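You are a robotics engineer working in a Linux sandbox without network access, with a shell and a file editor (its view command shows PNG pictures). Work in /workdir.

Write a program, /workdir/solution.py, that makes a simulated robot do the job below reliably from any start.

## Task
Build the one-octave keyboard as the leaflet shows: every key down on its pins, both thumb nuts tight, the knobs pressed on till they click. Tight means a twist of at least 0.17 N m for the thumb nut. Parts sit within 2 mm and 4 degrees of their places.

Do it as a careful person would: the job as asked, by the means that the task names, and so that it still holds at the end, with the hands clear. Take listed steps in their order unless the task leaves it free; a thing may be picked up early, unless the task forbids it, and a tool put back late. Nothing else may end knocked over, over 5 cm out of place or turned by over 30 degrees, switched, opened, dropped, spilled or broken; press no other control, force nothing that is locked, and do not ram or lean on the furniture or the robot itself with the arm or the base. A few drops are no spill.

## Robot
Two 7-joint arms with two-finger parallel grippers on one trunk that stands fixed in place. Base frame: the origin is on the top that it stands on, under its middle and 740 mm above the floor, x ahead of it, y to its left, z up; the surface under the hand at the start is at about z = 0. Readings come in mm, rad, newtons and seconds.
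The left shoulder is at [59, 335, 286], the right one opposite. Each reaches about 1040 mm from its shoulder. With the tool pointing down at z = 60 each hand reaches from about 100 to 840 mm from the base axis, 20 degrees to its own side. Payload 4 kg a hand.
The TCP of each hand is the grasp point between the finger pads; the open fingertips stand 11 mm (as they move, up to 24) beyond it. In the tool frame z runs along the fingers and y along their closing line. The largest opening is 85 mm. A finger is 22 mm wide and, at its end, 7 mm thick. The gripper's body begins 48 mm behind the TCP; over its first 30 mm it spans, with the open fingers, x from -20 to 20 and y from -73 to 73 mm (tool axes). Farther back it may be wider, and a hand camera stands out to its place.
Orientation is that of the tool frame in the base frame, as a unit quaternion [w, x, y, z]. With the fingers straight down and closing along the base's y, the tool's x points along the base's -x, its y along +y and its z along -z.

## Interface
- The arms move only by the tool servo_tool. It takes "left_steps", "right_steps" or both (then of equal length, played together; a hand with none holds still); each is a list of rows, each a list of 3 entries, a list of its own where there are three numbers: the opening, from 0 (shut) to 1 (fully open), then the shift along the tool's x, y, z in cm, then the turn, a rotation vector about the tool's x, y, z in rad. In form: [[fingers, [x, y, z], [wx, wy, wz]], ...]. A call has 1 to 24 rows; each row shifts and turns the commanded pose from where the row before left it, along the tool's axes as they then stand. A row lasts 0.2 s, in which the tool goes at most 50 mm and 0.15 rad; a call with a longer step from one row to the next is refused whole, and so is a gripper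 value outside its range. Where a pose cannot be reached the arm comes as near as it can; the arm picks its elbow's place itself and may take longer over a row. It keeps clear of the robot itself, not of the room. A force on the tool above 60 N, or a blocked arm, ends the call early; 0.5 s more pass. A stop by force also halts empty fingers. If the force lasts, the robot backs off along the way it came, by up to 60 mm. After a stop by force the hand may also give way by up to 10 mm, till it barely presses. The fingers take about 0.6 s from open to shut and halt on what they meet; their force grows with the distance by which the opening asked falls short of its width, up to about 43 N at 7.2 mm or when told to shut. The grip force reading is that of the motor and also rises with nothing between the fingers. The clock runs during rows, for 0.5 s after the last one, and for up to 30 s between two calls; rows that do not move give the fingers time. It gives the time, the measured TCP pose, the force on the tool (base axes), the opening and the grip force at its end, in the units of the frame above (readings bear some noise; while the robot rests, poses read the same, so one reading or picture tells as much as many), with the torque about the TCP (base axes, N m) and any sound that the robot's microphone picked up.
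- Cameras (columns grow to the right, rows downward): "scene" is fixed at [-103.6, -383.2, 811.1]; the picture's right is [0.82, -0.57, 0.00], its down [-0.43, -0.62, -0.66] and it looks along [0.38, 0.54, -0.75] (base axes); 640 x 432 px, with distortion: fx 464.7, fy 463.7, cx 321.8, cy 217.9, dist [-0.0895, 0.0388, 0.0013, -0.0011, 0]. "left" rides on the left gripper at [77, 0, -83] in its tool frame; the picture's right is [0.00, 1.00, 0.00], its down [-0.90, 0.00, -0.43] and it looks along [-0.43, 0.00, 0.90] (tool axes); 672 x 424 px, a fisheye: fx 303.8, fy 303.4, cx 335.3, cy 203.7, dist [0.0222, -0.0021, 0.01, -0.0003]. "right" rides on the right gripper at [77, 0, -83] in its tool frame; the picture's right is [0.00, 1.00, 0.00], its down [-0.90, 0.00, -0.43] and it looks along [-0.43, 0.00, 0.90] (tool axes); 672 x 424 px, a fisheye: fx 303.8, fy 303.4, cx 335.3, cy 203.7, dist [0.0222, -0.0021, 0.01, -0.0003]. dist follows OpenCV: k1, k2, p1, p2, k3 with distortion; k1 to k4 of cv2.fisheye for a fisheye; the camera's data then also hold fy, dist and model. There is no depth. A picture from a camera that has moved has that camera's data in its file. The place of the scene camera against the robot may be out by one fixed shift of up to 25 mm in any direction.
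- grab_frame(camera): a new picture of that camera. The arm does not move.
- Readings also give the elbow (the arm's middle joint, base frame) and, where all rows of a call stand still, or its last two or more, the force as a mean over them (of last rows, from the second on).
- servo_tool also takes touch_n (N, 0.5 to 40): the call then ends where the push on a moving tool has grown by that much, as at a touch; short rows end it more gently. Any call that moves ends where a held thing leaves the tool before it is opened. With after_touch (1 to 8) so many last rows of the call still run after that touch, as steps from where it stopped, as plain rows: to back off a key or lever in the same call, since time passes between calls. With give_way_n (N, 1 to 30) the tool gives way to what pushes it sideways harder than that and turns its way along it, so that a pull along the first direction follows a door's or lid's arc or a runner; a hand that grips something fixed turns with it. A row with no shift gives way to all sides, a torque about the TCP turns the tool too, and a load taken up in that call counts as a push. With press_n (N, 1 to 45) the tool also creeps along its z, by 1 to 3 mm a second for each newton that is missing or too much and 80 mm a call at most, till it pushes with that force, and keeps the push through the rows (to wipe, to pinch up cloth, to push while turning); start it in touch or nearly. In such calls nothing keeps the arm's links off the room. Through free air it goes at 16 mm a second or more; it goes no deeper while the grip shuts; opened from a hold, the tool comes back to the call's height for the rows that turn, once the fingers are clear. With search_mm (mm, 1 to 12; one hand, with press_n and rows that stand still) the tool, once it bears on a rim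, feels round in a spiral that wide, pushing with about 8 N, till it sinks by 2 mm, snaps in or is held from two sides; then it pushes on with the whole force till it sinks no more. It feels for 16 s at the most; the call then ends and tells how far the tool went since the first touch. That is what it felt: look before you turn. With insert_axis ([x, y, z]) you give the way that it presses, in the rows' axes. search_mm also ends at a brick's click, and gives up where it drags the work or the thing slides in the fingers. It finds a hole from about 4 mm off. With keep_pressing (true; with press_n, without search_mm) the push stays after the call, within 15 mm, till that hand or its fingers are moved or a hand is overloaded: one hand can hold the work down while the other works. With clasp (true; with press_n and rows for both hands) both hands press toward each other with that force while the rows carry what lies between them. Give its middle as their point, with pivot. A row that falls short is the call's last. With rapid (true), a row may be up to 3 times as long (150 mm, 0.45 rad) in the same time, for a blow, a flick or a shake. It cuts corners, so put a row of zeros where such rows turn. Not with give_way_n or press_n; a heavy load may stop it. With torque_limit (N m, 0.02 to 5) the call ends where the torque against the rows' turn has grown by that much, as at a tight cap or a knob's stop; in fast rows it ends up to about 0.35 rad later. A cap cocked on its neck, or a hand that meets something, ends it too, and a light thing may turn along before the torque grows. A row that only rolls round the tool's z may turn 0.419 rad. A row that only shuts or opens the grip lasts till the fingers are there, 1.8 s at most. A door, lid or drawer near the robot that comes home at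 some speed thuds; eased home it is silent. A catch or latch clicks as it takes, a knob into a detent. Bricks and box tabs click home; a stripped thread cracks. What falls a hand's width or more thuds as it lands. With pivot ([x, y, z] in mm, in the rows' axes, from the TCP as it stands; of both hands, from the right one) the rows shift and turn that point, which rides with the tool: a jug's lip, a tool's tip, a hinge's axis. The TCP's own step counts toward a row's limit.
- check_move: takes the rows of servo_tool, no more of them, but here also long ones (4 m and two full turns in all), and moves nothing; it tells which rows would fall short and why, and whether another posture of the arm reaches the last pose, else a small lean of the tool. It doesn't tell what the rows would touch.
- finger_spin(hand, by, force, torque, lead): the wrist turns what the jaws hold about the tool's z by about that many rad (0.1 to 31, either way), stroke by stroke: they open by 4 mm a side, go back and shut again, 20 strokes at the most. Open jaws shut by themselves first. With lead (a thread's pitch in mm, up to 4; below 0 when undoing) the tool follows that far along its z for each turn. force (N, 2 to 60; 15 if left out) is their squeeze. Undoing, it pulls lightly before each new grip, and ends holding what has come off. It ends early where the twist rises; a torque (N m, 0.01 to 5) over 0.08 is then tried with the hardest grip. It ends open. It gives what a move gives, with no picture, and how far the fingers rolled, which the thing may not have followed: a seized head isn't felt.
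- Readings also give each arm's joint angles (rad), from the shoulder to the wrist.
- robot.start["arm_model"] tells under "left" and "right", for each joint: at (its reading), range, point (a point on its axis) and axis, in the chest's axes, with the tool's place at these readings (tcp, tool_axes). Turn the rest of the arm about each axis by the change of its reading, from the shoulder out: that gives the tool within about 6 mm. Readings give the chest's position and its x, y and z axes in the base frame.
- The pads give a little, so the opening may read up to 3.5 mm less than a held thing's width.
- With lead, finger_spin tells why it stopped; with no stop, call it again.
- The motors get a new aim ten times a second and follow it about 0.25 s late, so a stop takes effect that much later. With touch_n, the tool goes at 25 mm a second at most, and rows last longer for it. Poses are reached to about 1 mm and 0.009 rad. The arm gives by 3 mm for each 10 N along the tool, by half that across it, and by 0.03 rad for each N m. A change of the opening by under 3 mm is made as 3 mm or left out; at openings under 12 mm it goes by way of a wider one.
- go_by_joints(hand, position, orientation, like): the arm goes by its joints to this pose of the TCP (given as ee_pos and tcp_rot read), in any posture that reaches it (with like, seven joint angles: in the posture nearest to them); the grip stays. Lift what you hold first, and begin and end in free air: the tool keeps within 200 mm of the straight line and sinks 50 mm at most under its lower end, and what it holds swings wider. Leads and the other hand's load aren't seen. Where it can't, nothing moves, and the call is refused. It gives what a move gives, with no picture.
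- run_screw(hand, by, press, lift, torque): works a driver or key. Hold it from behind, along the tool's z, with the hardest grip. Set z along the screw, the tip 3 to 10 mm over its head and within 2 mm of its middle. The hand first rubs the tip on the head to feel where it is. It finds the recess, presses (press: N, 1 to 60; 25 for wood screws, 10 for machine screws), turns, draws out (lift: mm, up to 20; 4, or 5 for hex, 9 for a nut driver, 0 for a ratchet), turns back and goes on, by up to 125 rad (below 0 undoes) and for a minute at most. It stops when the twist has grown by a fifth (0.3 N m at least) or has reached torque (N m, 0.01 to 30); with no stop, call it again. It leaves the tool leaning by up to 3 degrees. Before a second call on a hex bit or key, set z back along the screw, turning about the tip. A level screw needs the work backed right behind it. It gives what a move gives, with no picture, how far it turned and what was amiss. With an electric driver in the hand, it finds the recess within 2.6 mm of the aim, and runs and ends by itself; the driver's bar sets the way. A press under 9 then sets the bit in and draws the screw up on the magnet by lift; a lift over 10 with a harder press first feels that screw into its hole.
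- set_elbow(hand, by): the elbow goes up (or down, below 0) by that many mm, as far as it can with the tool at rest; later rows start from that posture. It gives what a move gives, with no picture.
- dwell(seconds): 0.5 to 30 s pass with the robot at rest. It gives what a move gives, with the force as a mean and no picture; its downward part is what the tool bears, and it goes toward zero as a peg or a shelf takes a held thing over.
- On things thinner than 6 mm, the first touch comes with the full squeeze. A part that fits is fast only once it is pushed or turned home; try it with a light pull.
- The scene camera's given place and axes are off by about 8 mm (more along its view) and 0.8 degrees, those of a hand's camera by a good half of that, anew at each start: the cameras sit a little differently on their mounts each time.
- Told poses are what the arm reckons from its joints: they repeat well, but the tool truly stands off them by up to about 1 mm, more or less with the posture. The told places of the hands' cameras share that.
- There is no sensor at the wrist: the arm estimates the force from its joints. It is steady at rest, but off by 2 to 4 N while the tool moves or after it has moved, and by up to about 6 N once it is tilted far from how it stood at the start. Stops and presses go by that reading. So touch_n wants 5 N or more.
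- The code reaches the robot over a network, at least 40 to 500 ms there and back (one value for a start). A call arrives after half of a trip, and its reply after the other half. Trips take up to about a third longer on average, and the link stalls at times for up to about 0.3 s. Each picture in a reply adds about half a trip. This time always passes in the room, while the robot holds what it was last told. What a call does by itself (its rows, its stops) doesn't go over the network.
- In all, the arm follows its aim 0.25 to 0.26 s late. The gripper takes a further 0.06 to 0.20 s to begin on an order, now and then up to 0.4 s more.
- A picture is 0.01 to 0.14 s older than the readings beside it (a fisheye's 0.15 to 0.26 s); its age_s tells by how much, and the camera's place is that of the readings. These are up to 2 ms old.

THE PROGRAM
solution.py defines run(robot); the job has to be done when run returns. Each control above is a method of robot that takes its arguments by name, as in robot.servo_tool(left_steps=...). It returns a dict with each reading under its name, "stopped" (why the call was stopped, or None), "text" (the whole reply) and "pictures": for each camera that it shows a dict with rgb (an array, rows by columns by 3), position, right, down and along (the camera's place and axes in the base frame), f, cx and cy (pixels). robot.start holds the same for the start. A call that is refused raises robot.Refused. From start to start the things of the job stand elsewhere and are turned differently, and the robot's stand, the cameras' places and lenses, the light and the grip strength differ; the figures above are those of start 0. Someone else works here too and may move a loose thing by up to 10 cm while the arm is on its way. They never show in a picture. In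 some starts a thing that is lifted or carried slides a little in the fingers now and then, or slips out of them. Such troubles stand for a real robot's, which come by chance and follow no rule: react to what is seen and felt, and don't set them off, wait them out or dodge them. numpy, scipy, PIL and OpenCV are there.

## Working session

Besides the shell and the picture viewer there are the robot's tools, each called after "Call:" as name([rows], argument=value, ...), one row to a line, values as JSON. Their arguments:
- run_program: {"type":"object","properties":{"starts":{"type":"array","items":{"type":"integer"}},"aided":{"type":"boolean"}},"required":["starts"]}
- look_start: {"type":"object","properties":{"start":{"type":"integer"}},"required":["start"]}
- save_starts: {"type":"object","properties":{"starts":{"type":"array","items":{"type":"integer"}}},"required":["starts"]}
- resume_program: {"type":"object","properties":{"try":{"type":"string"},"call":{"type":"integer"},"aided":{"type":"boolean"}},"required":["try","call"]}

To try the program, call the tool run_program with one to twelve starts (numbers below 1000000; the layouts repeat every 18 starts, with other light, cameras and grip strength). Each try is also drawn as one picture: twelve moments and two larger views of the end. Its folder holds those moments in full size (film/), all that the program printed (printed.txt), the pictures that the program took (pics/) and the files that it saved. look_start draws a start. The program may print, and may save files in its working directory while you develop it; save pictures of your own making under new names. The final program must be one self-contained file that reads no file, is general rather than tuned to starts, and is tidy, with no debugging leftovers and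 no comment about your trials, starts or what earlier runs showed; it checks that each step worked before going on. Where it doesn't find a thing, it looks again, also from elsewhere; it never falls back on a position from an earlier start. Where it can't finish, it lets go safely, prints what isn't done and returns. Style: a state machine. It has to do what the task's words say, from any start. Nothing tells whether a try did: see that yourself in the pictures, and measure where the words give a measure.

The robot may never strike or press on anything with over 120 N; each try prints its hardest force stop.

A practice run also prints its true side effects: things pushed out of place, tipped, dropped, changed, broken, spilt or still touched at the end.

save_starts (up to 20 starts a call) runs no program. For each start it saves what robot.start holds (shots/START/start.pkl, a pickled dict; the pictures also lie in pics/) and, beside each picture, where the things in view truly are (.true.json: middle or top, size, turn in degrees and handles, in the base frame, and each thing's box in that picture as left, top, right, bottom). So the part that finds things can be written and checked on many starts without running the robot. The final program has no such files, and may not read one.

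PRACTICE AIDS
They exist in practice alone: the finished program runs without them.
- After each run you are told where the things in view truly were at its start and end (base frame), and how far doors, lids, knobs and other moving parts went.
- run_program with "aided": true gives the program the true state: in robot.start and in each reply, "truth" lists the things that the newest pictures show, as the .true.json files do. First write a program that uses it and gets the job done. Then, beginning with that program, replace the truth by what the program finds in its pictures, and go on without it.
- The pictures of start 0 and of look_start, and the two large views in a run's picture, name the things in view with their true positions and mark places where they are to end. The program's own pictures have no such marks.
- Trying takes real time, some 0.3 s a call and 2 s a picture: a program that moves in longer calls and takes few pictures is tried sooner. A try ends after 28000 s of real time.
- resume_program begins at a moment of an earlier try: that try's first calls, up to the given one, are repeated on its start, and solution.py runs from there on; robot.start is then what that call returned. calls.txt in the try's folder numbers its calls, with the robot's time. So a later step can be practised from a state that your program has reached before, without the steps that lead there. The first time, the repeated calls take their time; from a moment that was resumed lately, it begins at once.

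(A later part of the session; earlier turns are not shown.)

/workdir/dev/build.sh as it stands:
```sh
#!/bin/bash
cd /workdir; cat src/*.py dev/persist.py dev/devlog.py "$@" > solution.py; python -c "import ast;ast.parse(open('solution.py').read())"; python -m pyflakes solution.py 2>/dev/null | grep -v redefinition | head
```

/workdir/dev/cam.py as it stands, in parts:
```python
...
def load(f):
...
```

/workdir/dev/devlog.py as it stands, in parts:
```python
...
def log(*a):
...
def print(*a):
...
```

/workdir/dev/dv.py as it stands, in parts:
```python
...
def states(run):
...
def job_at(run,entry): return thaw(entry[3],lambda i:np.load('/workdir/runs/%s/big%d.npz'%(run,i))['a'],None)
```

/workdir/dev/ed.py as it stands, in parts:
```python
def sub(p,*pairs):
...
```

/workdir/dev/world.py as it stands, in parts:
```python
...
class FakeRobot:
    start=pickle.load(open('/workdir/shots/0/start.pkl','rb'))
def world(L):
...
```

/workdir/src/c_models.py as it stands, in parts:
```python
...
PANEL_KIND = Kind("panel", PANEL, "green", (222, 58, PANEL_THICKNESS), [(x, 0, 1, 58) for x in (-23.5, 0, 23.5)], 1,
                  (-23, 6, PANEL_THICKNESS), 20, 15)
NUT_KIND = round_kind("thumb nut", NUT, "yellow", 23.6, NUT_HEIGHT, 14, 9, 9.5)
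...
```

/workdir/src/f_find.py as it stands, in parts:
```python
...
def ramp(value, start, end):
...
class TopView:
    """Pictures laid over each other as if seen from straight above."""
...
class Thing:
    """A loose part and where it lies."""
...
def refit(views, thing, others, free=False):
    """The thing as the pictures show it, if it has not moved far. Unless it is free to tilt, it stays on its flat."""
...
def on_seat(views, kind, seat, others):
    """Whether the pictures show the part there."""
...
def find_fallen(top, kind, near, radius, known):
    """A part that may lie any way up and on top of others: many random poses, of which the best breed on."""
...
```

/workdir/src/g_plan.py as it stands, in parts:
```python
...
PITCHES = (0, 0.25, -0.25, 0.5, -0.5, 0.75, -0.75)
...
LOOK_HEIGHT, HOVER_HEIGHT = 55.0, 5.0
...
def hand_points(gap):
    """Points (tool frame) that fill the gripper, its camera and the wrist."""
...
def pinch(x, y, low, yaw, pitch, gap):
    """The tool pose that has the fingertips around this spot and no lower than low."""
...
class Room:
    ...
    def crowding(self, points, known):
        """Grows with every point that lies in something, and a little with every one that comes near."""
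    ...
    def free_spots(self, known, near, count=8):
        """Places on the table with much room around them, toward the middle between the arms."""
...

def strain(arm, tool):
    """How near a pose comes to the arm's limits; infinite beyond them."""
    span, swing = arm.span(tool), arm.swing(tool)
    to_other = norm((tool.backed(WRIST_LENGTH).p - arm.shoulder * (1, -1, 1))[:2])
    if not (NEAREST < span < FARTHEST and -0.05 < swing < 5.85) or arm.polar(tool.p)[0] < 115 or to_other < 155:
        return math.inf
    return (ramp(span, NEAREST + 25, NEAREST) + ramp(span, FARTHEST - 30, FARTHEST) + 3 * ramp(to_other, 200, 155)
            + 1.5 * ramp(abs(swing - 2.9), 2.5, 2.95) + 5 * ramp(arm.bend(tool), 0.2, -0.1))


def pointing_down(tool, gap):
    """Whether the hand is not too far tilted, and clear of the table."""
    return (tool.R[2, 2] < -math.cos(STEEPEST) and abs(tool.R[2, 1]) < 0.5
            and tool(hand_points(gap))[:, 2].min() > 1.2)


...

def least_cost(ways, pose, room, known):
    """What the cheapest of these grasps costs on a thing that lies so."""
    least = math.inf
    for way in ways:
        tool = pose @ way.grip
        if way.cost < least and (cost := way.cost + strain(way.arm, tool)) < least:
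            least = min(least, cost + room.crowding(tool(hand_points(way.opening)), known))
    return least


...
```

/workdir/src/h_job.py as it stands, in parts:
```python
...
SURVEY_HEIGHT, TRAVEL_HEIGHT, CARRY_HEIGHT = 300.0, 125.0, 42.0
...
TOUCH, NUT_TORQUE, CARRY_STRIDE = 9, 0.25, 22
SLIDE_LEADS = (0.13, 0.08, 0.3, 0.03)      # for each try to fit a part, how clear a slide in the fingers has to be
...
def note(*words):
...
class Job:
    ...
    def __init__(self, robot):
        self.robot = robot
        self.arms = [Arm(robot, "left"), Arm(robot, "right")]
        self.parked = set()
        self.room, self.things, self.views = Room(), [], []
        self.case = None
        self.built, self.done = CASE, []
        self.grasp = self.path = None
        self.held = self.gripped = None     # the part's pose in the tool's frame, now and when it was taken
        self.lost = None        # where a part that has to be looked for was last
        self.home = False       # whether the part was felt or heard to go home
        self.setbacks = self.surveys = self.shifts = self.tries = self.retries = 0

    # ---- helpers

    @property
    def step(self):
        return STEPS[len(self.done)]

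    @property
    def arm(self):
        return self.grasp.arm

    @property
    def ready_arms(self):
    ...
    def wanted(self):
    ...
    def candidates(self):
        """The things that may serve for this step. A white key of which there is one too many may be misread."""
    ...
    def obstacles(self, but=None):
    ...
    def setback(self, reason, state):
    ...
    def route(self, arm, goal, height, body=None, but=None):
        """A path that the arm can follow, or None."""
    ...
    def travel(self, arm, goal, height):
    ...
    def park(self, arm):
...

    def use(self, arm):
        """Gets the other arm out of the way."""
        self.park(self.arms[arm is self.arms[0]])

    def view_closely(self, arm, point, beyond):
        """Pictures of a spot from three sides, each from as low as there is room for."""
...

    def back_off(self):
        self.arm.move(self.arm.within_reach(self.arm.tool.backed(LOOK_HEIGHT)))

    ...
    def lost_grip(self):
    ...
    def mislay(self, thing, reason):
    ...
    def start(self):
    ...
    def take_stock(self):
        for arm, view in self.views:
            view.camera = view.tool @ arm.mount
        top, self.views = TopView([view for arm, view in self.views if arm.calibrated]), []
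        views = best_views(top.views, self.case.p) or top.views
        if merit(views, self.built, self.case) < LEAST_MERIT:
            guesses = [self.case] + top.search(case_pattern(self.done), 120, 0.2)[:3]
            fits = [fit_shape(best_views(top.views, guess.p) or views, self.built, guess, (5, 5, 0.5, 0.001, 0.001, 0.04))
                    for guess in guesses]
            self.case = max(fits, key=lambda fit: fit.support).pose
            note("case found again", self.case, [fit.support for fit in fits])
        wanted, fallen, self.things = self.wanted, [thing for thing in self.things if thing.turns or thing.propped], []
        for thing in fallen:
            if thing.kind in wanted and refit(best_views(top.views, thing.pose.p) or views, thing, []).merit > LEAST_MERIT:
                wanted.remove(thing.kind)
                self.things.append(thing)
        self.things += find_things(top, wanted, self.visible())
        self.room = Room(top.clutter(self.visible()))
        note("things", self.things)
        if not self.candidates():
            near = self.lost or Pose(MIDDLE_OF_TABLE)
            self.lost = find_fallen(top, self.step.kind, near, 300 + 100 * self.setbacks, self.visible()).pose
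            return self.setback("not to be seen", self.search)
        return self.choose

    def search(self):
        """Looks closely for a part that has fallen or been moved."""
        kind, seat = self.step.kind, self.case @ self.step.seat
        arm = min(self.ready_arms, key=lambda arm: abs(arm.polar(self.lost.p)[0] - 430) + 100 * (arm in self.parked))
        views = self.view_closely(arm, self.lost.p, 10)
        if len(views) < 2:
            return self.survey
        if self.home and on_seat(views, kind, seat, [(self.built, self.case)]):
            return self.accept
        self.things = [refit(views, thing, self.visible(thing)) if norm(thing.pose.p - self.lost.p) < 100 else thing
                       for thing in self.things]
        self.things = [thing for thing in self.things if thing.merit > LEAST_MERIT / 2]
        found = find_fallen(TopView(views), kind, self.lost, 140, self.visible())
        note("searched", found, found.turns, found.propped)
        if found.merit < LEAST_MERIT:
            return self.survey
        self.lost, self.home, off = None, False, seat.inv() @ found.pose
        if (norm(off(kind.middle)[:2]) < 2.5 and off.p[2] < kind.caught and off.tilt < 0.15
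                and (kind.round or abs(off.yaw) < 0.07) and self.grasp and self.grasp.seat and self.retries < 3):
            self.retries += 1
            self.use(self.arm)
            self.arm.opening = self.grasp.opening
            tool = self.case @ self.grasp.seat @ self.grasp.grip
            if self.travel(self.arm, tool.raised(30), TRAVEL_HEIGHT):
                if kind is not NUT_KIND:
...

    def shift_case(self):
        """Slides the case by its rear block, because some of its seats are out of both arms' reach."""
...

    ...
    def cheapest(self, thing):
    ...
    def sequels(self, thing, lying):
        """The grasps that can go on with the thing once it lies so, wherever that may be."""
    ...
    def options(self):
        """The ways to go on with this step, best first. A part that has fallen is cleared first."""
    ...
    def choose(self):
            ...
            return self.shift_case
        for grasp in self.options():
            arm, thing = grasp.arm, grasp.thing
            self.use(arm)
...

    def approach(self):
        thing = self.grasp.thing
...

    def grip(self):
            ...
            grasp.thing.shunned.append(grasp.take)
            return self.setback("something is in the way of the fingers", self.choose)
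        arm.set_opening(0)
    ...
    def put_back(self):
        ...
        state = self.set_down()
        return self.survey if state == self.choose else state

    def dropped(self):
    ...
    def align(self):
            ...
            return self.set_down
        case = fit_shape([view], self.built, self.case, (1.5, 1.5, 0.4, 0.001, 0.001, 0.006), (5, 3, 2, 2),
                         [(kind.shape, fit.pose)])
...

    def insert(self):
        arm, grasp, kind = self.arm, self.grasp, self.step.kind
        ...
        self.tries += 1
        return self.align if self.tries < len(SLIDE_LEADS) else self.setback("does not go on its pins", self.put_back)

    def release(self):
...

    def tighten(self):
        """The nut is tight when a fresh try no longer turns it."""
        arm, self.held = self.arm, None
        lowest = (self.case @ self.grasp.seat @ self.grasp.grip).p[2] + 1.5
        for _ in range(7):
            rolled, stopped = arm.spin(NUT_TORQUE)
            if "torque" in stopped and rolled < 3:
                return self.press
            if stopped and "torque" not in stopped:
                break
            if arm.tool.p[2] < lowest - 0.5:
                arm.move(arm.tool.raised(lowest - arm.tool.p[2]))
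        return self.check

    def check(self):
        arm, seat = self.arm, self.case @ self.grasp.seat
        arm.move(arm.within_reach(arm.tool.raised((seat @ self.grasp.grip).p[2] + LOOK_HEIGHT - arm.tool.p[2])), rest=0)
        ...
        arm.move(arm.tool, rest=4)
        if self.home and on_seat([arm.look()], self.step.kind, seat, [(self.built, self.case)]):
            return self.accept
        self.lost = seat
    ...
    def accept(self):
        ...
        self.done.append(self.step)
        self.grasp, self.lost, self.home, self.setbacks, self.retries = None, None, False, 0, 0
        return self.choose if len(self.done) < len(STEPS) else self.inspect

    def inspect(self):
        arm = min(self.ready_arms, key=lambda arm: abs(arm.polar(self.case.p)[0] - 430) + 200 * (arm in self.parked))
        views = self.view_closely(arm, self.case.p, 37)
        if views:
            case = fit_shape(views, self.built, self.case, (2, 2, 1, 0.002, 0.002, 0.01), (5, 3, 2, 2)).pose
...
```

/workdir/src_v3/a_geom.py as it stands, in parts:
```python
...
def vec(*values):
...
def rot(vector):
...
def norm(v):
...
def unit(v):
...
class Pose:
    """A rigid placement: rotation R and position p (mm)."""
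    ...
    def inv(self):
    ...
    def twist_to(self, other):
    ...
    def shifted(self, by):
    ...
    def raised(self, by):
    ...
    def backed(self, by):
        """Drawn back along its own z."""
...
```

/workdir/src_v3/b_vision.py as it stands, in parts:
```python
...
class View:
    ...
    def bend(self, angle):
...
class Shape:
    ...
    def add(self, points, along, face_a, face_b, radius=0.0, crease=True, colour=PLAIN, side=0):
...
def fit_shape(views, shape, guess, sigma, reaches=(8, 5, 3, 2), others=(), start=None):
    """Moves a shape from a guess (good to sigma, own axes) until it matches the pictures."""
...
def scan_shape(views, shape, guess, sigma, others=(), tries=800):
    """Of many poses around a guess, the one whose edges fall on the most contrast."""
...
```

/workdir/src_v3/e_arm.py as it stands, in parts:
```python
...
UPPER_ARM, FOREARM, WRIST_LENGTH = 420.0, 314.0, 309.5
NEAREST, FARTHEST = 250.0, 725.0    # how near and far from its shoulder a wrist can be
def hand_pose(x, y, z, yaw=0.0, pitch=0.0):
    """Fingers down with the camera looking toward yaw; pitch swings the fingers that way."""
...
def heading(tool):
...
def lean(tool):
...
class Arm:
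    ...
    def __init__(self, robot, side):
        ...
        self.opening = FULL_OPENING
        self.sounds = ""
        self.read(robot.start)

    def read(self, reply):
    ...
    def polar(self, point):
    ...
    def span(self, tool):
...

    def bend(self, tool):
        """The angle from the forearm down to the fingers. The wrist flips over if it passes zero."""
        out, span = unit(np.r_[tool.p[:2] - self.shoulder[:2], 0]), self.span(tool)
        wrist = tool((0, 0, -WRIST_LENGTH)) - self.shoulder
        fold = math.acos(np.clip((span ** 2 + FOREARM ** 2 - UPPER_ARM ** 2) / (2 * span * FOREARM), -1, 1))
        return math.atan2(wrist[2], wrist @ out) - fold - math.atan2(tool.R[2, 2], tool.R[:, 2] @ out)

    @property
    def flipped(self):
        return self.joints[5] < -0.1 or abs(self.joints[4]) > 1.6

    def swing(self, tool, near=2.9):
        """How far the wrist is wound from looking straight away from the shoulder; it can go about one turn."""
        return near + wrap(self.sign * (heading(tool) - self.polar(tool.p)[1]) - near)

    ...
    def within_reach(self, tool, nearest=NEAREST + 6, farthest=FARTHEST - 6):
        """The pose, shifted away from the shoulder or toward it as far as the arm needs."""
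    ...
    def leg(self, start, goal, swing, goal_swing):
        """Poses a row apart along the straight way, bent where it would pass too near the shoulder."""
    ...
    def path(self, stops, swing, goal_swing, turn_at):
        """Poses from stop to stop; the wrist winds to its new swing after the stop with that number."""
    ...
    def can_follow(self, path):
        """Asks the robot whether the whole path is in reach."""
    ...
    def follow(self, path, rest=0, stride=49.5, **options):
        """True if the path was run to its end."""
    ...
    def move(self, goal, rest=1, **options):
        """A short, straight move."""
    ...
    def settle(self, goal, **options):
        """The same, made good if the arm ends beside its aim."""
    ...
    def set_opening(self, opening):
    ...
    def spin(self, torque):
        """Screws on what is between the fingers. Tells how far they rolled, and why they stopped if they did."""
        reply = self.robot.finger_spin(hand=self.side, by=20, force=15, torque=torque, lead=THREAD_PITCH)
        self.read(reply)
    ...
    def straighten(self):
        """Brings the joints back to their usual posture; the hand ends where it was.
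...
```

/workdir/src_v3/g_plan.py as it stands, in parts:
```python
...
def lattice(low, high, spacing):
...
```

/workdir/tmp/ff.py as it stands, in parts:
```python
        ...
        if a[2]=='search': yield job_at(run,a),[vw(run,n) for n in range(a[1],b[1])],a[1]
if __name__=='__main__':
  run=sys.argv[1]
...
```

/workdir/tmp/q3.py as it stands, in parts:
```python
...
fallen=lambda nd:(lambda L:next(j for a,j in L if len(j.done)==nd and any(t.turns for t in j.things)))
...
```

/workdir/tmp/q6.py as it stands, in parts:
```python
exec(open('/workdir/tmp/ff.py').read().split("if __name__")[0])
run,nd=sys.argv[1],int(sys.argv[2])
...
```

```bash
cd /workdir && cat > tmp/q7.py <<'E'
exec(open('/workdir/tmp/ff.py').read().split("if __name__")[0])
def show(run,call):
    a=[a for a in states(run) if a[2]=='choose' and a[0]>=call][0]; job=job_at(run,a)
    print('---',run,job.step.name,[(t.pose.p.round(),t.turns) for t in job.candidates()],'case',job.case.p.round(),round(math.degrees(job.case.yaw)))
    t=[t for t in job.candidates() if t.turns][0]
    ways=job.cheapest(t); print(len(ways),[(sum(w.arm is arm for w in ways)) for arm in job.arms])
    for arm in job.arms:
      for g in [w for w in ways if w.arm is arm][:5]:
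        tool=t.pose@g.take
        print('  ',g.arm.side,g.grip.p.round(),'w',g.width,lean(tool)[:2].round(2),'%.2f'%g.cost,'wrist',tool.backed(WRIST_LENGTH).p.round(),'span %.0f bend %.2f swing %.2f'%(arm.span(tool),arm.bend(tool),arm.swing(tool)),g.lying.R[2].round(1))
    print([s.round() for s in job.room.free_spots(job.obstacles(t),t.pose.p)])
show('017_start20',260); show('017_start29',1034)
d=pickle.load(open('shots/0/start.pkl','rb'))
for j in d['arm_model']['left']['joints'] if 'joints' in d['arm_model']['left'] else [d['arm_model']['left']]: print(j)
E
python tmp/q7.py
```

```text
--- 017_start20 white key F [(array([ 130., -144.,   64.]), 1)] case [ 213. -410.    0.] 94
362 [218, 144]
   left [-3. 17. 27.] w 16.799999999999997 [ 0.   -0.79] 2.69 wrist [ 302. -320.  300.] span 694 bend 1.89 swing 3.75 [0. 0. 1.]
   left [-3. 17. 27.] w 16.799999999999997 [0.   0.79] 2.69 wrist [ 302. -320.  300.] span 694 bend 1.89 swing 0.61 [0. 0. 1.]
   left [-3. 42. 27.] w 16.799999999999997 [ 0.   -0.79] 2.74 wrist [ 302. -320.  325.] span 695 bend 1.93 swing 3.75 [0. 0. 1.]
   left [-3. 42. 27.] w 16.799999999999997 [0.   0.79] 2.74 wrist [ 302. -320.  325.] span 695 bend 1.93 swing 0.61 [0. 0. 1.]
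   left [-3. 62. 27.] w 16.799999999999997 [ 0.   -0.79] 2.84 wrist [ 302. -320.  345.] span 696 bend 1.97 swing 3.75 [0. 0. 1.]
   right [-3. 66.  4.] w 16.799999999999997 [0.   0.26] 4.54 wrist [ 74. -92. 429.] span 278 bend 0.67 swing 5.12 [0. 1. 0.]
   right [-3. 66.  4.] w 16.799999999999997 [-0.   -0.26] 4.54 wrist [ 74. -92. 429.] span 278 bend 0.67 swing 1.98 [0. 1. 0.]
   right [ 2. 21.  8.] w 16 [ 0.   -0.26] 4.57 wrist [194. -92. 384.] span 290 bend 0.63 swing 3.52 [0. 1. 0.]
   right [-1. 67.  8.] w 16 [ 0.   -0.13] 4.60 wrist [ 164. -122.  438.] span 278 bend 0.70 swing 3.53 [0. 1. 0.]
   right [ 2. 46.  8.] w 16 [ 0.   -0.26] 4.62 wrist [194. -92. 409.] span 299 bend 0.73 swing 3.52 [0. 1. 0.]
[array([248., -40.,   0.]), array([182.,   6.,   0.]), array([178., -80.,   0.]), array([ 136., -150.,    0.]), array([  60., -176.,    0.]), array([112., 168.,   0.]), array([268.,  38.,   0.]), array([142.,  76.,   0.])]
--- 017_start29 right thumb nut [(array([171., 166.,  12.]), 1)] case [254. -56.  -0.] -1
61 [15, 46]
   left [-6. 16.  3.] w 23.6 [0.   0.39] 4.90 wrist [286. 166. 314.] span 281 bend 0.34 swing 0.99 [-0.3  0.9  0. ]
   left [-6. 16.  3.] w 23.6 [-0.   -0.39] 4.90 wrist [286. 166. 314.] span 281 bend 0.34 swing 4.13 [-0.3  0.9  0. ]
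   left [-6. 16.  1.] w 23.6 [0.   0.52] 5.21 wrist [325. 166. 296.] span 311 bend 0.45 swing 0.98 [-0.3  0.9  0. ]
   left [-6. 16.  1.] w 23.6 [-0.   -0.52] 5.21 wrist [325. 166. 296.] span 311 bend 0.45 swing 4.12 [-0.3  0.9  0. ]
   left [-5. 15. -1.] w 23.6 [0.   0.65] 5.51 wrist [360. 166. 273.] span 342 bend 0.55 swing 0.97 [-0.3  0.9  0. ]
   right [-5. 14. 27.] w 23.6 [-0.    0.79] 3.06 wrist [-75. 166. 246.] span 516 bend 0.37 swing 4.54 [0. 0. 1.]
   right [-5. 14. 27.] w 23.6 [ 0.   -0.79] 3.06 wrist [-75. 166. 246.] span 516 bend 0.37 swing 1.40 [0. 0. 1.]
   right [-5. 14. 27.] w 23.6 [ 0.   -0.79] 3.06 wrist [-75. 166. 246.] span 516 bend 0.37 swing 1.40 [0. 0. 1.]
   right [-5. 14. 27.] w 23.6 [-0.    0.79] 3.06 wrist [-75. 166. 246.] span 516 bend 0.37 swing 4.54 [0. 0. 1.]
   right [-5. 13. 28.] w 23.6 [-0.    0.92] 3.34 wrist [-102.  166.  214.] span 527 bend 0.28 swing 4.55 [0. 0. 1.]
[array([298., 136.,   0.]), array([226., 172.,   0.]), array([146., 156.,   0.]), array([372., 170.,   0.]), array([294., 216.,   0.]), array([368., 250.,   0.]), array([216., 252.,   0.]), array([ 68., 174.,   0.])]
{'at': [-0.2248, 0.31782, -0.77632, 1.72578, 0.23754, 1.19573, 2.52776], 'range': [[-3.05433, 3.05433], [-2.19911, 2.19911], [-3.05433, 3.05433], [0.03491, 2.53073], [-3.05433, 3.05433], [-2.04204, 2.04204], [-3.05433, 3.05433]], 'point': [[60.0, 330.0, -128.3], [58.8, 335.2, 0.0], [121.5, 356.1, 199.9], [182.5, 365.4, 401.1], [337.8, 248.2, 326.0], [418.2, 191.3, 287.2], [418.0, 191.2, 119.7]], 'axis': [[0.0, 0.0, -1.0], [-0.2229, 0.9748, 0.0], [0.3047, 0.0697, 0.9499], [0.4898, 0.8439, -0.219], [0.7601, -0.5364, -0.3669], [0.5766, 0.8171, 0.0], [-0.0005, 0.0003, -1.0]], 'slides': [False, False, False, False, False, False, False], 'tcp': [417.9, 191.2, -22.3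], 'tool_axes': [[-1.0, 0.0007, 0.0005], [0.0007, 1.0, 0.0003], [-0.0005, 0.0003, -1.0]]}
```

```bash
cd /workdir && cp -r src src_v4 && cat > tmp/q8.py <<'E'
import re,glob,numpy as np
# from the logs: how far joint 6 went
m=[]
for f in glob.glob('/workdir/runs/01[457]_*/log.txt'):
    J=[[float(x) for x in j.split()] for j in re.findall(r' J \[([^\]]*)\]',open(f).read())]
    m.append(np.abs(np.array(J)[:,5]).max())
print(np.sort(m))
exec(open('/workdir/tmp/ff.py').read().split("if __name__")[0])
def feats(arm,tool):
    wrist=tool((0,0,-WRIST_LENGTH))-arm.shoulder; span=norm(wrist)
    fold=math.acos(np.clip((span**2+FOREARM**2-UPPER_ARM**2)/(2*span*FOREARM),-1,1))
    f=rot(fold*unit(np.cross(Z,wrist)))@wrist/span
    t=np.clip(-arm.shoulder[:2]@wrist[:2]/(wrist[:2]@wrist[:2]),0,1)
    return math.acos(f@tool.R[:,2]), norm(arm.shoulder[:2]+t*wrist[:2])
R=[]
for run in sorted(os.path.basename(os.path.dirname(f)) for f in glob.glob('/workdir/runs/017_*/log.txt')):
    for a in states(run):
        if a[2]=='grip':
            job=job_at(run,a); g=job.grasp
            for tool in (g.thing.pose@g.take,(g.rest or job.case@g.seat)@g.grip): R.append(feats(g.arm,tool))
R=np.array(R); print(len(R),np.sort(R[:,0])[-12:],np.sort(R[:,1])[:12])
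E
python tmp/q8.py
```

```text
[1.7 1.7 1.7 1.7 1.7 1.7 1.7 1.7 1.7 1.7 1.7 1.7 1.7 1.7 1.7 1.8 1.8 1.8
 1.8 1.8 1.8 1.8 1.8 1.9 2.  2. ]
410 [1.512 1.514 1.514 1.516 1.548 1.58  1.592 1.745 1.748 1.75  1.75  1.752] [ 25.766  31.035  31.539  56.776  88.056  92.835  95.075  97.87   99.564 110.511 111.042 120.664]
```

```bash
cd /workdir && cat dev/ed.py; cat dev/persist.py; cat dev/mkdrop.py; grep -n "NUT_HEIGHT\b.*=\|KNOB_HEIGHT" src/c_models.py | head -3; W=250 dev/brief.sh 017_start0 1 99999 | grep -B3 -A8 -m1 "in the way"
```

```text
def sub(p,*pairs):
    p='/workdir/src/'+p; s=open(p).read()
    for a,b in pairs:
        if isinstance(a,tuple):
            i=s.index(a[0]); j=s.index(a[1],i) if a[1] else len(s); s=s[:i]+b+s[j:]
        else:
            assert s.count(a)==1,(p,a,s.count(a)); s=s.replace(a,b)
    open(p,'w').write(s)


# ---- dev only: freezing the job's state
import base64, io, pickle, zlib
def _named():
    g = globals(); d = {k: g[k] for k in 'Pose Thing Grasp Arm Room Job Shape CASE C_KEY D_KEY E_KEY TOP_KEY BLACK_KIND PANEL_KIND NUT_KIND KNOB_KIND CASE_KIND'.split()}
    d.update({s.name: s for s in STEPS}); return d
def freeze(job, bigs):
    names = {id(v): k for k, v in _named().items()}; f = io.BytesIO()
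    class P(pickle.Pickler):
        def persistent_id(self, o):
            if id(o) in names: return ('g', names[id(o)])
            if o is job.robot: return ('robot', 0)
            if o is job.views: return ('views', 0)
            if o is job.built: return ('built', 0)
            if o is job.room:
                for i, b in enumerate(bigs):
                    if b is o: break
                else:
                    i = len(bigs); bigs.append(o)
                    np.savez_compressed('big%d.npz' % i, a=o.heights.astype(np.uint16) if o is job.room else o[::10, ::10].astype(np.float16))
                return ('room' if o is job.room else 'table', i)
    P(f).dump(job); return f.getvalue()
def thaw(blob, big, robot):
    class U(pickle.Unpickler):
        def persistent_load(self, k):
            if k[0] == 'g': return _named()[k[1]]
            if k[0] == 'room': return Room(big(k[1]).astype(np.float32))
            if k[0] == 'table': return cv2.resize(big(k[1]).astype(np.float32), GROUND.shape[1::-1])
            return dict(robot=robot, views=[], built=CASE)[k[0]]
    job = U(io.BytesIO(blob)).load()
    for s in job.done: job.built = job.built.joined(s.kind.shape, s.seat.p)
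    return job
# usage: mkdrop.py SHARE [starts without the hook] -> tmp/drop.py
import sys,pickle
keys=[tuple(round(v) for v in pickle.load(open('/workdir/shots/%s/start.pkl'%s,'rb'))['left_ee_pos']) for s in sys.argv[2:]]
open('/workdir/tmp/drop.py','w').write('''
# dev: drop some parts on the way
_rng = None; _dropped = set(); _carry = Job.carry
def carry(self):
    global _rng
    _rng = _rng or np.random.default_rng(int(abs(self.case.p[0]) * 1000))
    fresh = self.step not in _dropped; _dropped.add(self.step)
    if not fresh or _rng.random() > %s * (0.6 if self.step.kind in WHITE_KINDS else 1.2): return _carry(self)
    arm = self.arm; follow = arm.follow
    def cut(path, rest=0, stride=49.5, **o):
        del arm.follow
        k = int(_rng.integers(2, len(path) + 1)); follow(path[:k]); t = arm.tool
        if self.step.kind is not PANEL_KIND and _rng.random() < 0.5:
            t = arm.tool.raised(10); follow([t, Pose(t.p, rot(unit(_rng.normal(size=3) * (1, 1, 0)) * _rng.uniform(0.2, 0.6)) @ t.R)])
        log('!! HOOK drops at', desc(arm.tool @ self.held))
        arm.set_opening(self.grasp.width + 20); arm.set_opening(0); follow([t]); return False
    arm.follow = cut
    try: return _carry(self)
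    finally: arm.__dict__.pop('follow', None)
def run(robot):
    if not any(norm(vec(*robot.start['left_ee_pos']) - k) < 2 for k in %r): Job.carry = carry
    _run(_Spy(robot))
'''%(sys.argv[1],keys))
print(keys)
13:PANEL_THICKNESS, NUT_HEIGHT, KNOB_HEIGHT = 6.0, 14.0, 17.0
113:NUT, KNOB = round_shape(11.8, 6, NUT_HEIGHT, 2.9, NUT_HEIGHT), round_shape(9.95, 1, 16.4, 7.3, KNOB_HEIGHT)
167:KNOB_KIND = round_kind("knob", KNOB, "orange", 19.8, KNOB_HEIGHT, 13, 6, 8.5)
@v034  >> checked [0.24 0.21 0.46 1.36 0.55 1.92] 0.78
 >> chosen white key F left <white key0 [314.53 -47.28 -0.69] yaw -90.4 up [-0. -0. 1.] m0.68> grip [-3. 1. 35.] lean [0.35 0.5 ] open 35 rel 7 cost 9.77
@v035  >> seen <white key0 [314.31 -47.75 0.06] yaw -90.4 up [ 0. -0. 1.] m0.65> [ 0.47 -0.21 0.75 -0.06 -0.77 0.47]
!! white key F: something is in the way of the fingers
 >> chosen white key F left <white key0 [314.31 -47.75 0.06] yaw -90.4 up [ 0. -0. 1.] m1.00> grip [-3. 1. 35.] lean [-0.35 -0.5 ] open 35 rel 7 cost 12.91
@v036  >> seen <white key0 [314.02 -47.76 -0.19] yaw -90.3 up [ 0. -0. 1.] m0.73> [ 0.01 -0.29 -0.25 -0.11 -0.29 1.51]
!! white key F: something is in the way of the fingers
 >> chosen white key F left <white key0 [314.02 -47.76 -0.19] yaw -90.3 up [ 0. -0. 1.] m1.00> grip [-3. 7. 34.] lean [0.34 0.74] open 35 rel 7 cost 21.10
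@v037  >> seen <white key0 [314.58 -47.47 0.21] yaw -90.4 up [ 0. -0. 1.] m0.61> [-0.3 0.56 0.4 -0.17 -0.46 -1.97]
!! white key F: something is in the way of the fingers
 >> chosen white key F left <white key0 [314.58 -47.47 0.21] yaw -90.4 up [ 0. -0. 1.] m1.00> grip [-3. -7. 35.] lean [ 0.35 -0.49] open 35 rel 0 cost 23.34 -> [ 402. -180. 0.] yaw -90.0 up [0. 0. 1.] lean [ 0. -0.5]
@v038  >> seen <white key0 [314.19 -47.42 0.1 ] yaw -90.4 up [0. 0. 1.] m0.70> [-0.05 -0.39 -0.11 0.9 -0.54 1.33]
```

```bash
cd /workdir && cat > tmp/e1.py <<'E'
exec(open('/workdir/dev/ed.py').read())
sub('e_arm.py',
('''        self.sounds = ""
        self.read(robot.start)''','''        self.sounds = ""
        self.barred = []    # poses that the robot has said it cannot get to
        self.read(robot.start)'''),
(('    def bend(self, tool):','    @property\n    def flipped'),'''    def bend(self, tool):
        """The angle from the forearm down to the fingers, and the whole angle between them.

        The wrist flips over if the first passes zero.
        """
        out, span = unit(np.r_[tool.p[:2] - self.shoulder[:2], 0]), self.span(tool)
        wrist = tool((0, 0, -WRIST_LENGTH)) - self.shoulder
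        fold = math.acos(np.clip((span ** 2 + FOREARM ** 2 - UPPER_ARM ** 2) / (2 * span * FOREARM), -1, 1))
        slope = math.atan2(wrist[2], math.hypot(*wrist[:2])) - fold
        forearm = np.r_[math.cos(slope) * unit(wrist[:2]), math.sin(slope)]
        return (math.atan2(wrist[2], wrist @ out) - fold - math.atan2(tool.R[2, 2], tool.R[:, 2] @ out),
                math.acos(np.clip(forearm @ tool.R[:, 2], -1, 1)))

'''),
('by=20, force=15','by=7.8, force=15'))
sub('g_plan.py',
(('def strain(arm, tool):','def pointing_down'),'''def strain(arm, tool):
    """How near a pose comes to the arm's limits; infinite beyond them."""
    span, swing, wrist = arm.span(tool), arm.swing(tool), tool.backed(WRIST_LENGTH).p[:2]
    to_other = norm(wrist - arm.shoulder[:2] * (1, -1))
    if (not (NEAREST < span < FARTHEST and -0.05 < swing < 5.85) or arm.polar(tool.p)[0] < 115 or to_other < 155
            or any(norm(tool.p - other.p) < 30 and abs(tool.R - other.R).max() < 0.2 for other in arm.barred)):
        return math.inf
    down, bend = arm.bend(tool)
    to_trunk = norm(np.linspace(arm.shoulder[:2], wrist, 20)).min()
    return (ramp(span, NEAREST + 25, NEAREST) + ramp(span, FARTHEST - 30, FARTHEST) + 3 * ramp(to_other, 200, 155)
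            + 3 * ramp(to_trunk, 85, 40) + 1.5 * ramp(abs(swing - 2.9), 2.5, 2.95) + 5 * ramp(down, 0.2, -0.1)
            + (4 * ramp(bend, 1.6, 1.85) if bend < 1.85 else math.inf))


'''),
('def least_cost(ways','''def drags(arms, thing, room, known):
    """How to draw a thing into the open with the shut fingertips on its top: the shift, and the arms and poses for it."""
    middle, half = thing.kind.middle, vec(*thing.kind.size) / 2
    body, halo = (thing.pose(middle + lattice(-half - margin, half + margin, 9)) for margin in (-1, 22))

    def hindrance(shift):
        swept = [body + share * shift for share in (0.1, 0.3, 0.6, 1)]
        return 0.01 * norm(shift) + 3 * room.crowding(np.vstack(swept), known) + room.crowding(halo + shift, known)

    def toil(way):
        arm, tool = way
        ends = tool, tool.shifted(shift)
        return 2 * norm(lean(tool)) + sum(strain(arm, end) + room.crowding(end(hand_points(0)), known) for end in ends)
    shift = min((far * vec(math.cos(angle), math.sin(angle), 0)
                 for far, angle in product((30, 60, 100), np.arange(16) * math.pi / 8)), key=hindrance)
    tools = [pinch(*thing.pose(middle + half * thing.level), yaw, pitch, 0)
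             for yaw, pitch in product(thing.pose.yaw + np.arange(8) * math.pi / 4, PITCHES[:5])]
    return shift, sorted(product(arms, tools), key=toil)


def least_cost(ways'''))
sub('h_job.py',
('''    def back_off(self):''','''    def follow_case(self, views, others=()):
        """Finds the case anew, since it is light and may move with the work. False if it does not show."""
        fit = fit_shape(views, self.built, self.case, (1.5, 1.5, 0.4, 0.001, 0.001, 0.006), (5, 3, 2, 2), others)
        note("case", self.case.twist_to(fit.pose), fit.support, fit.count)
        if fit.support < 0.6:
            doubt = vec(4, 4, 0.4, 0.001, 0.001, 0.03)
            start = scan_shape(views, self.built, self.case, doubt * (1, 1, 0, 0, 0, 1), others)
            moved = fit_shape(views, self.built, self.case, doubt, (4, 3, 2, 2), others, start)
            note("case moved", self.case.twist_to(moved.pose), moved.support, moved.count)
            fit = moved if moved.support > fit.support + 0.1 else fit
        if fit.support > 0.4:
            self.case = fit.pose
        return fit.support > 0.4

    def is_seated(self, views):
        """Whether the part was felt to go home and is also seen there."""
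        return self.home and on_seat(views, self.step.kind, self.case @ self.step.seat, [(self.built, self.case)])

    def is_caught(self, thing):
        """Whether a part that is not home is on its pins or its post all the same. Off a post it is never pulled."""
        kind, off = thing.kind, (self.case @ self.step.seat).inv() @ thing.pose
        aside = off(kind.middle) - kind.middle
        straight = norm(aside[:2]) < 2.5 and off.tilt < 0.15 and abs(off.yaw) < 0.07
        return aside[2] < kind.caught and (norm(aside[:2]) < 10 if kind.round else straight and self.returns < 3)

    def back_off(self):'''),
('self.tries = self.retries = 0','self.tries = self.returns = 0'),
(('''        wanted, fallen, self.things = self.wanted''','''        self.things += find_things'''),
'''        wanted, fallen, self.things = self.wanted, [thing for thing in self.things if thing.turns or thing.propped], []
        for thing in fallen:
            if thing.kind in wanted and not thing.shunned:
                wanted.remove(thing.kind)
                self.things.append(thing)
'''),
(('''        kind, seat = self.step.kind, self.case @ self.step.seat
        arm = min(self.ready_arms''','''        self.things = [refit(views'''),
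'''        for arm in self.nearest_arms(self.lost.p):
            if len(views := self.view_closely(arm, self.lost.p, 10)) > 1:
                break
        else:
            return self.survey
        if norm(self.lost.p - self.case.p) < 150:
            self.follow_case(views)
        if self.is_seated(views):
            return self.accept
'''),
('found = find_fallen(TopView(views), kind, self.lost','found = find_fallen(TopView(views), self.step.kind, self.lost'),
(('''        self.lost, self.home, off = None''','''    def shift_case'''),
'''        self.lost, self.home = None, False
        if self.is_caught(found):
            return self.return_to_seat
        self.things.append(found)
        return self.choose

    # ---- states that make room

    def drag(self):
        """Draws a part that the fingers cannot get around into the open."""
        thing = self.grasp.thing
        shift, ways = drags(self.ready_arms, thing, self.room, self.obstacles(thing))
        for arm, tool in ways[:12]:
            self.use(arm)
            arm.opening = 0
            path = self.route(arm, tool.raised(12), TRAVEL_HEIGHT, but=thing)
            if path and arm.can_follow(path + [tool, tool.shifted(shift)]):
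                self.parked.discard(arm)
                note("drag", shift, tool)
                if arm.follow(path, rest=4) and not arm.move(tool.raised(-10), touch_n=6, stride=2):
                    start = arm.tool
                    arm.move(start.shifted(shift), touch_n=18, stride=8)
                    thing.pose = thing.pose.shifted(arm.tool.p - start.p)
                arm.move(arm.within_reach(arm.tool.raised(LOOK_HEIGHT)))
                break
        return self.mislay(thing, "drawn into the open")

'''),
('''    def use(self, arm):''','''    def nearest_arms(self, point):
        return sorted(self.ready_arms, key=lambda arm: abs(arm.polar(point)[0] - 430) + 150 * (arm in self.parked))

    def use(self, arm):'''),
('''        arm = min(self.ready_arms, key=lambda arm: abs(arm.polar(self.case.p)[0] - 430) + 200 * (arm in self.parked))
        views = self.view_closely(arm, self.case.p, 37)
''','''        views = self.view_closely(self.nearest_arms(self.case.p)[0], self.case.p, 37)
'''),
(('''        for grasp in self.options():
            arm, thing = grasp.arm''','''    def approach'''),
'''        hopeful = len(self.parked) < 2
        for grasp in self.options():
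            arm, thing = grasp.arm, grasp.thing
            take, put = thing.pose @ grasp.take, (grasp.rest or self.case @ grasp.seat) @ grasp.grip
            if strain(arm, take) + strain(arm, put) == math.inf:
                continue
            self.use(arm)
            look, hover = arm.within_reach(take.backed(LOOK_HEIGHT)), put.raised(thing.kind.entry + HOVER_HEIGHT)
            arm.opening = grasp.opening
            self.path = self.route(arm, look, TRAVEL_HEIGHT, but=thing)
            fetch = self.path and self.path + [take, take.raised(45)]
            if fetch and arm.can_follow(fetch + arm.leg(fetch[-1], hover, arm.swing(take), arm.swing(put)) + [put]):
                self.grasp = grasp
                note("chosen", self.step.name, grasp)
                return self.approach
            if arm in self.parked:
                arm.barred.append(put if fetch and arm.can_follow(fetch) else take)
                hopeful = len(arm.barred) < 40
        for arm in self.arms:
            self.park(arm)
            arm.straighten()
        if hopeful:
            return self.choose
        self.lift_bars()
        return self.setback("out of reach", self.survey)

'''),
('''    def back_off(self):''','''    def lift_bars(self):
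        for arm in self.arms:
            arm.barred = []

    def back_off(self):'''),
('''            return self.setback("something is in the way of the fingers", self.choose)''',
'''            hemmed_in = len(grasp.thing.shunned) > 1 and not grasp.thing.propped and grasp.thing.kind is not PANEL_KIND
            return self.setback("something is in the way of the fingers", self.drag if hemmed_in else self.choose)'''),
('''        return self.survey if state == self.choose else state
''','''        return (self.search if self.lost else self.survey) if state == self.choose else state
'''),
(('''        case = fit_shape([view], self.built, self.case, (1.5''','''    def insert'''),
'''        if fit.support > 0.4 and self.follow_case([view], [(kind.shape, fit.pose)]):
            return self.insert
        arm.move(arm.tool)
        return self.dropped if self.lost_grip() else self.setback("cannot be seen over its place", self.put_back)

'''),
('''        return self.align if self.tries < len(SLIDE_LEADS) else self.setback("does not go on its pins", self.put_back)
''','''        if self.tries < len(SLIDE_LEADS):
            return self.align
        self.lost = self.case @ self.step.seat
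        return self.setback("does not go on its pins", self.put_back)

    def return_to_seat(self):
        """Goes back to a part that is caught on its seat but not home."""
        self.returns += 1
        for self.grasp in self.sequels(Thing(self.step.kind, self.case @ self.step.seat), Pose())[:20]:
            self.use(self.arm)
            self.arm.opening = self.grasp.opening
            if self.travel(self.arm, (self.case @ self.grasp.seat @ self.grasp.grip).raised(30), TRAVEL_HEIGHT):
                return self.tighten if self.step.kind is NUT_KIND else self.press
        self.lost = self.case @ self.step.seat
        return self.setback("out of reach", self.search)
'''),
(('''    def tighten(self):''','''    def check'''),
'''    def tighten(self):
        """The nut is tight when a fresh try no longer turns it. The hand drifts as it spins and is set right in between."""
        arm, width = self.arm, self.grasp.width
        middle = (self.case @ self.grasp.seat @ self.grasp.grip).raised(2).p
        for _ in range(12):
            if self.held is None:
                if arm.gap < width + 6:
                    arm.set_opening(width + 11)
                arm.settle(hand_pose(*middle, heading(arm.tool)), touch_n=TOUCH)
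            self.held = None
            rolled, stopped = arm.spin(NUT_TORQUE)
            if "torque" in stopped and rolled < 1 and arm.gap > width:
                return self.press
        return self.check

'''),
('''        if self.home and on_seat([arm.look()], self.step.kind, seat, [(self.built, self.case)]):
''','''        views = [arm.look()]
        if self.is_seated(views) or (self.follow_case(views) and self.is_seated(views)):
'''),
('''        self.grasp, self.lost, self.home, self.setbacks, self.retries = None, None, False, 0, 0
''','''        self.grasp, self.lost, self.home, self.setbacks, self.returns = None, None, False, 0, 0
        self.lift_bars()
'''))
E
python tmp/e1.py && grep -n "bend(" src/*.py && cat tmp/q5.py && sed -n 70,200p dev/dv.py
```

```text
src/b_vision.py:57:    def bend(self, angle):
src/b_vision.py:65:        return q[..., :2] * (angle * self.bend(angle) / off)[..., None] * self.focal + self.centre
src/b_vision.py:72:            angle = radius / self.bend(angle)
src/e_arm.py:58:    def bend(self, tool):
src/g_plan.py:99:    down, bend = arm.bend(tool)
exec(open('/workdir/tmp/ff.py').read().split("if __name__")[0])
for run in sys.argv[1:]:
    out=[];T=0
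    for a in states(run):
        if a[2]!='choose': continue
        job=job_at(run,a)
        if not job.candidates(): continue
        t0=time.time(); g=next(job.options(),None); T=max(T,time.time()-t0)
        if g is None: out.append('%d:NONE'%len(job.done))
        elif g.cost>2 and job.step.kind is not PANEL_KIND or g.rest: out.append('%d:%.1f%s%s'%(len(job.done),g.cost,'S' if g.rest else '','f' if g.thing.turns else ''))
    print(run,' '.join(out),'maxT %.1f'%T,flush=True)
        v=View(d['pic'],Pose(d['p'],d['R']),m,d['gap']); v.side=d['side']; v.name=f[-8:-4]; out.append(v)
    return out
def truth(run,name): return [Pose.flat(*t['centre'][:2],0,math.radians(t['yaw'])) for t in pickle.load(open('/workdir/runs/%s/truth.pkl'%run,'rb')) if name in t['name']]
def bgr(v,gam=1): return np.ascontiguousarray((255*(v.image[::-1,::-1,::-1]/255)**gam).astype(np.uint8))
exec(open('/workdir/dev/persist.py').read())
def states(run):
    f=open('/workdir/runs/%s/states.pkl'%run,'rb'); out=[]
    try:
        while True: out.append(pickle.load(f))
    except EOFError: return out
def job_at(run,entry): return thaw(entry[3],lambda i:np.load('/workdir/runs/%s/big%d.npz'%(run,i))['a'],None)
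```

```bash
cd /workdir && python - <<'E'
p='dev/persist.py'; s=open(p).read()
s=s.replace("    return job\n","    for a in job.arms: a.__dict__.setdefault('barred', [])\n    job.__dict__.setdefault('returns', 0)\n    return job\n")
open(p,'w').write(s)
E
cat > tmp/q9.py <<'E'
exec(open('/workdir/tmp/q3.py').read().split("if __name__")[0])
at=lambda c:(lambda L:next(j for a,j in L if a[0]>=c))
show('017_start20',fallen(3),3); show('017_start20',at(260),3); show('017_start29',fallen(15),3); show('017_start29',at(1034),3)
run='017_start0'
a=[a for a in states(run) if a[2]=='grip'][-12]; job=job_at(run,a); t=job.grasp.thing
t0=time.time(); shift,ways=drags(job.ready_arms,t,job.room,job.obstacles(t)); print(t.pose.p,job.case.p,job.case.yaw,shift,time.time()-t0)
for arm,tool in ways[:4]: print(arm.side,tool.p,heading(tool),lean(tool),strain(arm,tool))
E
python tmp/q9.py & python tmp/q5.py 017_start2 017_start3 017_start15 017_start17 017_start22 017_start29; wait
```

```text
017_start2 2:2.1 2:2.2 3:3.2 4:6.4S 4:2.0 5:4.6 6:7.2 9:2.4 10:5.4 11:7.0S 11:2.4 12:4.4 maxT 3.1
017_start3 3:2.2 5:3.1 12:3.5 14:2.2 15:12.7 maxT 2.2
017_start15 3:2.2 maxT 2.4
017_start17 3:2.0 5:2.1 18:3.2 maxT 1.7
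017_start22 12:2.5 12:9.8Sf maxT 1.9
017_start29 1:15.1Sf 1:6.7Sf 4:7.1Sf 4:10.9Sf 4:14.7Sf 4:12.9Sf 4:13.4Sf 4:7.0Sf 6:13.3Sf 6:7.0Sf 6:8.3Sf 6:15.5Sf 6:6.6Sf 9:9.3Sf 12:2.6 15:16.2Sf 15:9.8Sf 15:9.3Sf 15:9.3Sf 15:9.3Sf 15:9.3Sf 15:9.3Sf 15:9.3Sf 15:9.3Sf 15:9.3Sf 15:9.3Sf 15:12.8Sf maxT 5.7Traceback (most recent call last):
  File "/workdir/tmp/q9.py", line 1, in <module>
    exec(open('/workdir/tmp/q3.py').read().split("if __name__")[0])
    ~~~~^^^^^^^^^^^^^^^^^^^^^^^^^^^^^^^^^^^^^^^^^^^^^^^^^^^^^^^^^^^
  File "<string>", line 1
    exec(open('/workdir/tmp/ff.py').read().split("
                                                 ^
SyntaxError: unterminated string literal (detected at line 1)
```

```bash
cd /workdir && sed -i '1s/.*/exec(open("\/workdir\/tmp\/q3.py").read().rsplit("if __name__",1)[0])/' tmp/q9.py && python tmp/q9.py
```

```text
--- 017_start20 white key F [(array([ 290., -555.,   12.]), 2)]
   right [ 290. -555.   12.] [ 16. -30.   8.] w 16 [-0.    0.65] 13.62 (array([ 128., -150.,   64.]), 90, array([0., 1., 0.]), array([ 0.  , -0.92])) 6.9s
   right [ 290. -555.   12.] [ 16. -30.   8.] w 16 [-0.    0.65] 13.78 (array([246., -48.,  64.]), 90, array([0., 1., 0.]), array([ 0.  , -0.92])) 6.9s
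   right [ 290. -555.   12.] [ 16. -30.   8.] w 16 [ 0.   -0.65] 13.83 (array([254., -40.,  64.]), 0, array([0., 1., 0.]), array([-0.  ,  0.92])) 6.9s
--- 017_start20 white key F [(array([ 130., -144.,   64.]), 1)]
   left [ 130. -144.   64.] [-3. 45. 24.] w 16.799999999999997 [ 0.   -0.52] 9.91 (array([ 136., -150.,    0.]), 90, array([0., 0., 1.]), array([-0.  ,  1.05])) 4.3s
   left [ 130. -144.   64.] [-3. 20. 24.] w 16.799999999999997 [ 0.   -0.52] 10.16 (array([142.,  76.,   0.]), -135, array([0., 0., 1.]), array([-0.  ,  1.05])) 4.3s
   left [ 130. -144.   64.] [  0. -25.  24.] w 22.4 [ 0.   -0.52] 10.19 (array([268.,  38.,   0.]), 135, array([0., 0., 1.]), array([0.  , 1.05])) 4.3s
--- 017_start29 right thumb nut [(array([ 507., -279.,   15.]), 2)]
   left [ 507. -279.   15.] [ -5.  14. -12.] w 23.6 [-0.    0.79] 16.16 (array([446., 227.,  12.]), 160, array([-0.3,  0.9,  0. ]), array([-0.  , -0.79])) 4.4s
   left [ 507. -279.   15.] [ -5.  14. -12.] w 23.6 [-0.    0.79] 16.16 (array([446., 227.,  12.]), 160, array([-0.3,  0.9,  0. ]), array([ 0.  , -0.79])) 4.4s
   left [ 507. -279.   15.] [ -5.  14. -12.] w 23.6 [ 0.   -0.79] 16.20 (array([446., 227.,  12.]), 160, array([-0.3,  0.9,  0. ]), array([-0.  ,  0.79])) 4.4s
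--- 017_start29 right thumb nut [(array([171., 166.,  12.]), 1)]
   right [171. 166.  12.] [-4. 11. 28.] w 23.6 [-0.    1.05] 9.84 (array([226., 172.,   0.]), -110, array([0., 0., 1.]), array([ 0.  , -0.52])) 5.0s
   right [171. 166.  12.] [-4. 11. 28.] w 23.6 [-0.    1.05] 9.84 (array([226., 172.,   0.]), -110, array([0., 0., 1.]), array([-0.  , -0.52])) 5.0s
   right [171. 166.  12.] [-4. 11. 28.] w 23.6 [-0.    1.05] 9.89 (array([226., 172.,   0.]), -155, array([0., 0., 1.]), array([ 0.  , -0.52])) 5.0s
[314.325 -47.66    0.187] [329.841  80.113  -0.101] -1.5701431243135966 [-100.    0.    0.] 0.5368309020996094
left [314.333 -47.627  40.287] 1.5653351103121265 [0. 0. 0.] 0.0
right [314.333 -47.627  40.287] -1.5762575432776667 [0. 0. 0.] 0.0
left [314.333 -47.627  40.287] -0.005461216482770093 [0. 0. 0.] 0.0
left [314.333 -47.627  40.287] 3.1361314371070232 [0. 0. 0.] 0.0
```

```bash
cd /workdir && python dev/mkdrop.py 0.3 2 15 && dev/build.sh tmp/drop.py && python -c "import ast;ast.parse(open('solution.py').read())" && python -m pyflakes solution.py 2>&1 | head; grep -o "_rng.random() > [0-9.]*" runs/017_start0/solution.py 2>/dev/null; ls runs/017_start0 | grep -v "^v\|^big"
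```

```text
[(373, -45, 353), (430, 163, 267)]
python3.13: No module named pyflakes
_rng.random() > 0.35
calls.txt
film
film.png
log.txt
pics
printed.txt
solution.py
states.pkl
```

```bash
cd /workdir && python dev/mkdrop.py 0.35 2 15 && dev/build.sh tmp/drop.py && cat > dev/undef.py <<'E'
# crude check for undefined globals and unused top-level names
import ast,builtins,sys,re
src=open(sys.argv[1]).read(); tree=ast.parse(src)
defined=set(dir(builtins)); used=set()
for n in ast.walk(tree):
    if isinstance(n,ast.Name): (defined if isinstance(n.ctx,(ast.Store,ast.Del)) else used).add(n.id)
    elif isinstance(n,(ast.FunctionDef,ast.ClassDef)): defined.add(n.name)
    elif isinstance(n,ast.arg): defined.add(n.arg)
    elif isinstance(n,ast.alias): defined.add((n.asname or n.name).split('.')[0])
    elif isinstance(n,ast.ExceptHandler) and n.name: defined.add(n.name)
print('undefined',used-defined)
attrs={n.attr for n in ast.walk(tree) if isinstance(n,ast.Attribute) and isinstance(n.ctx,ast.Load)}
print('unused',sorted(defined-set(dir(builtins))-used-attrs))
job=[n for n in tree.body if isinstance(n,ast.ClassDef) and n.name=='Job'][0]
own={n.name for n in job.body if isinstance(n,ast.FunctionDef)}|{n.attr for n in ast.walk(job) if isinstance(n,ast.Attribute) and isinstance(n.ctx,ast.Store)}
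print('self.?',{n.attr for n in ast.walk(job) if isinstance(n,ast.Attribute) and isinstance(n.value,ast.Name) and n.value.id=='self'}-own)
E
cat src/*.py > tmp/all.py; python dev/undef.py tmp/all.py
```

```text
[(373, -45, 353), (430, 163, 267)]
undefined set()
unused ['PAD_LENGTH', '_', '__call__', '__init__', '__matmul__', 'at_height', 'run', 'words']
self.? set()
```

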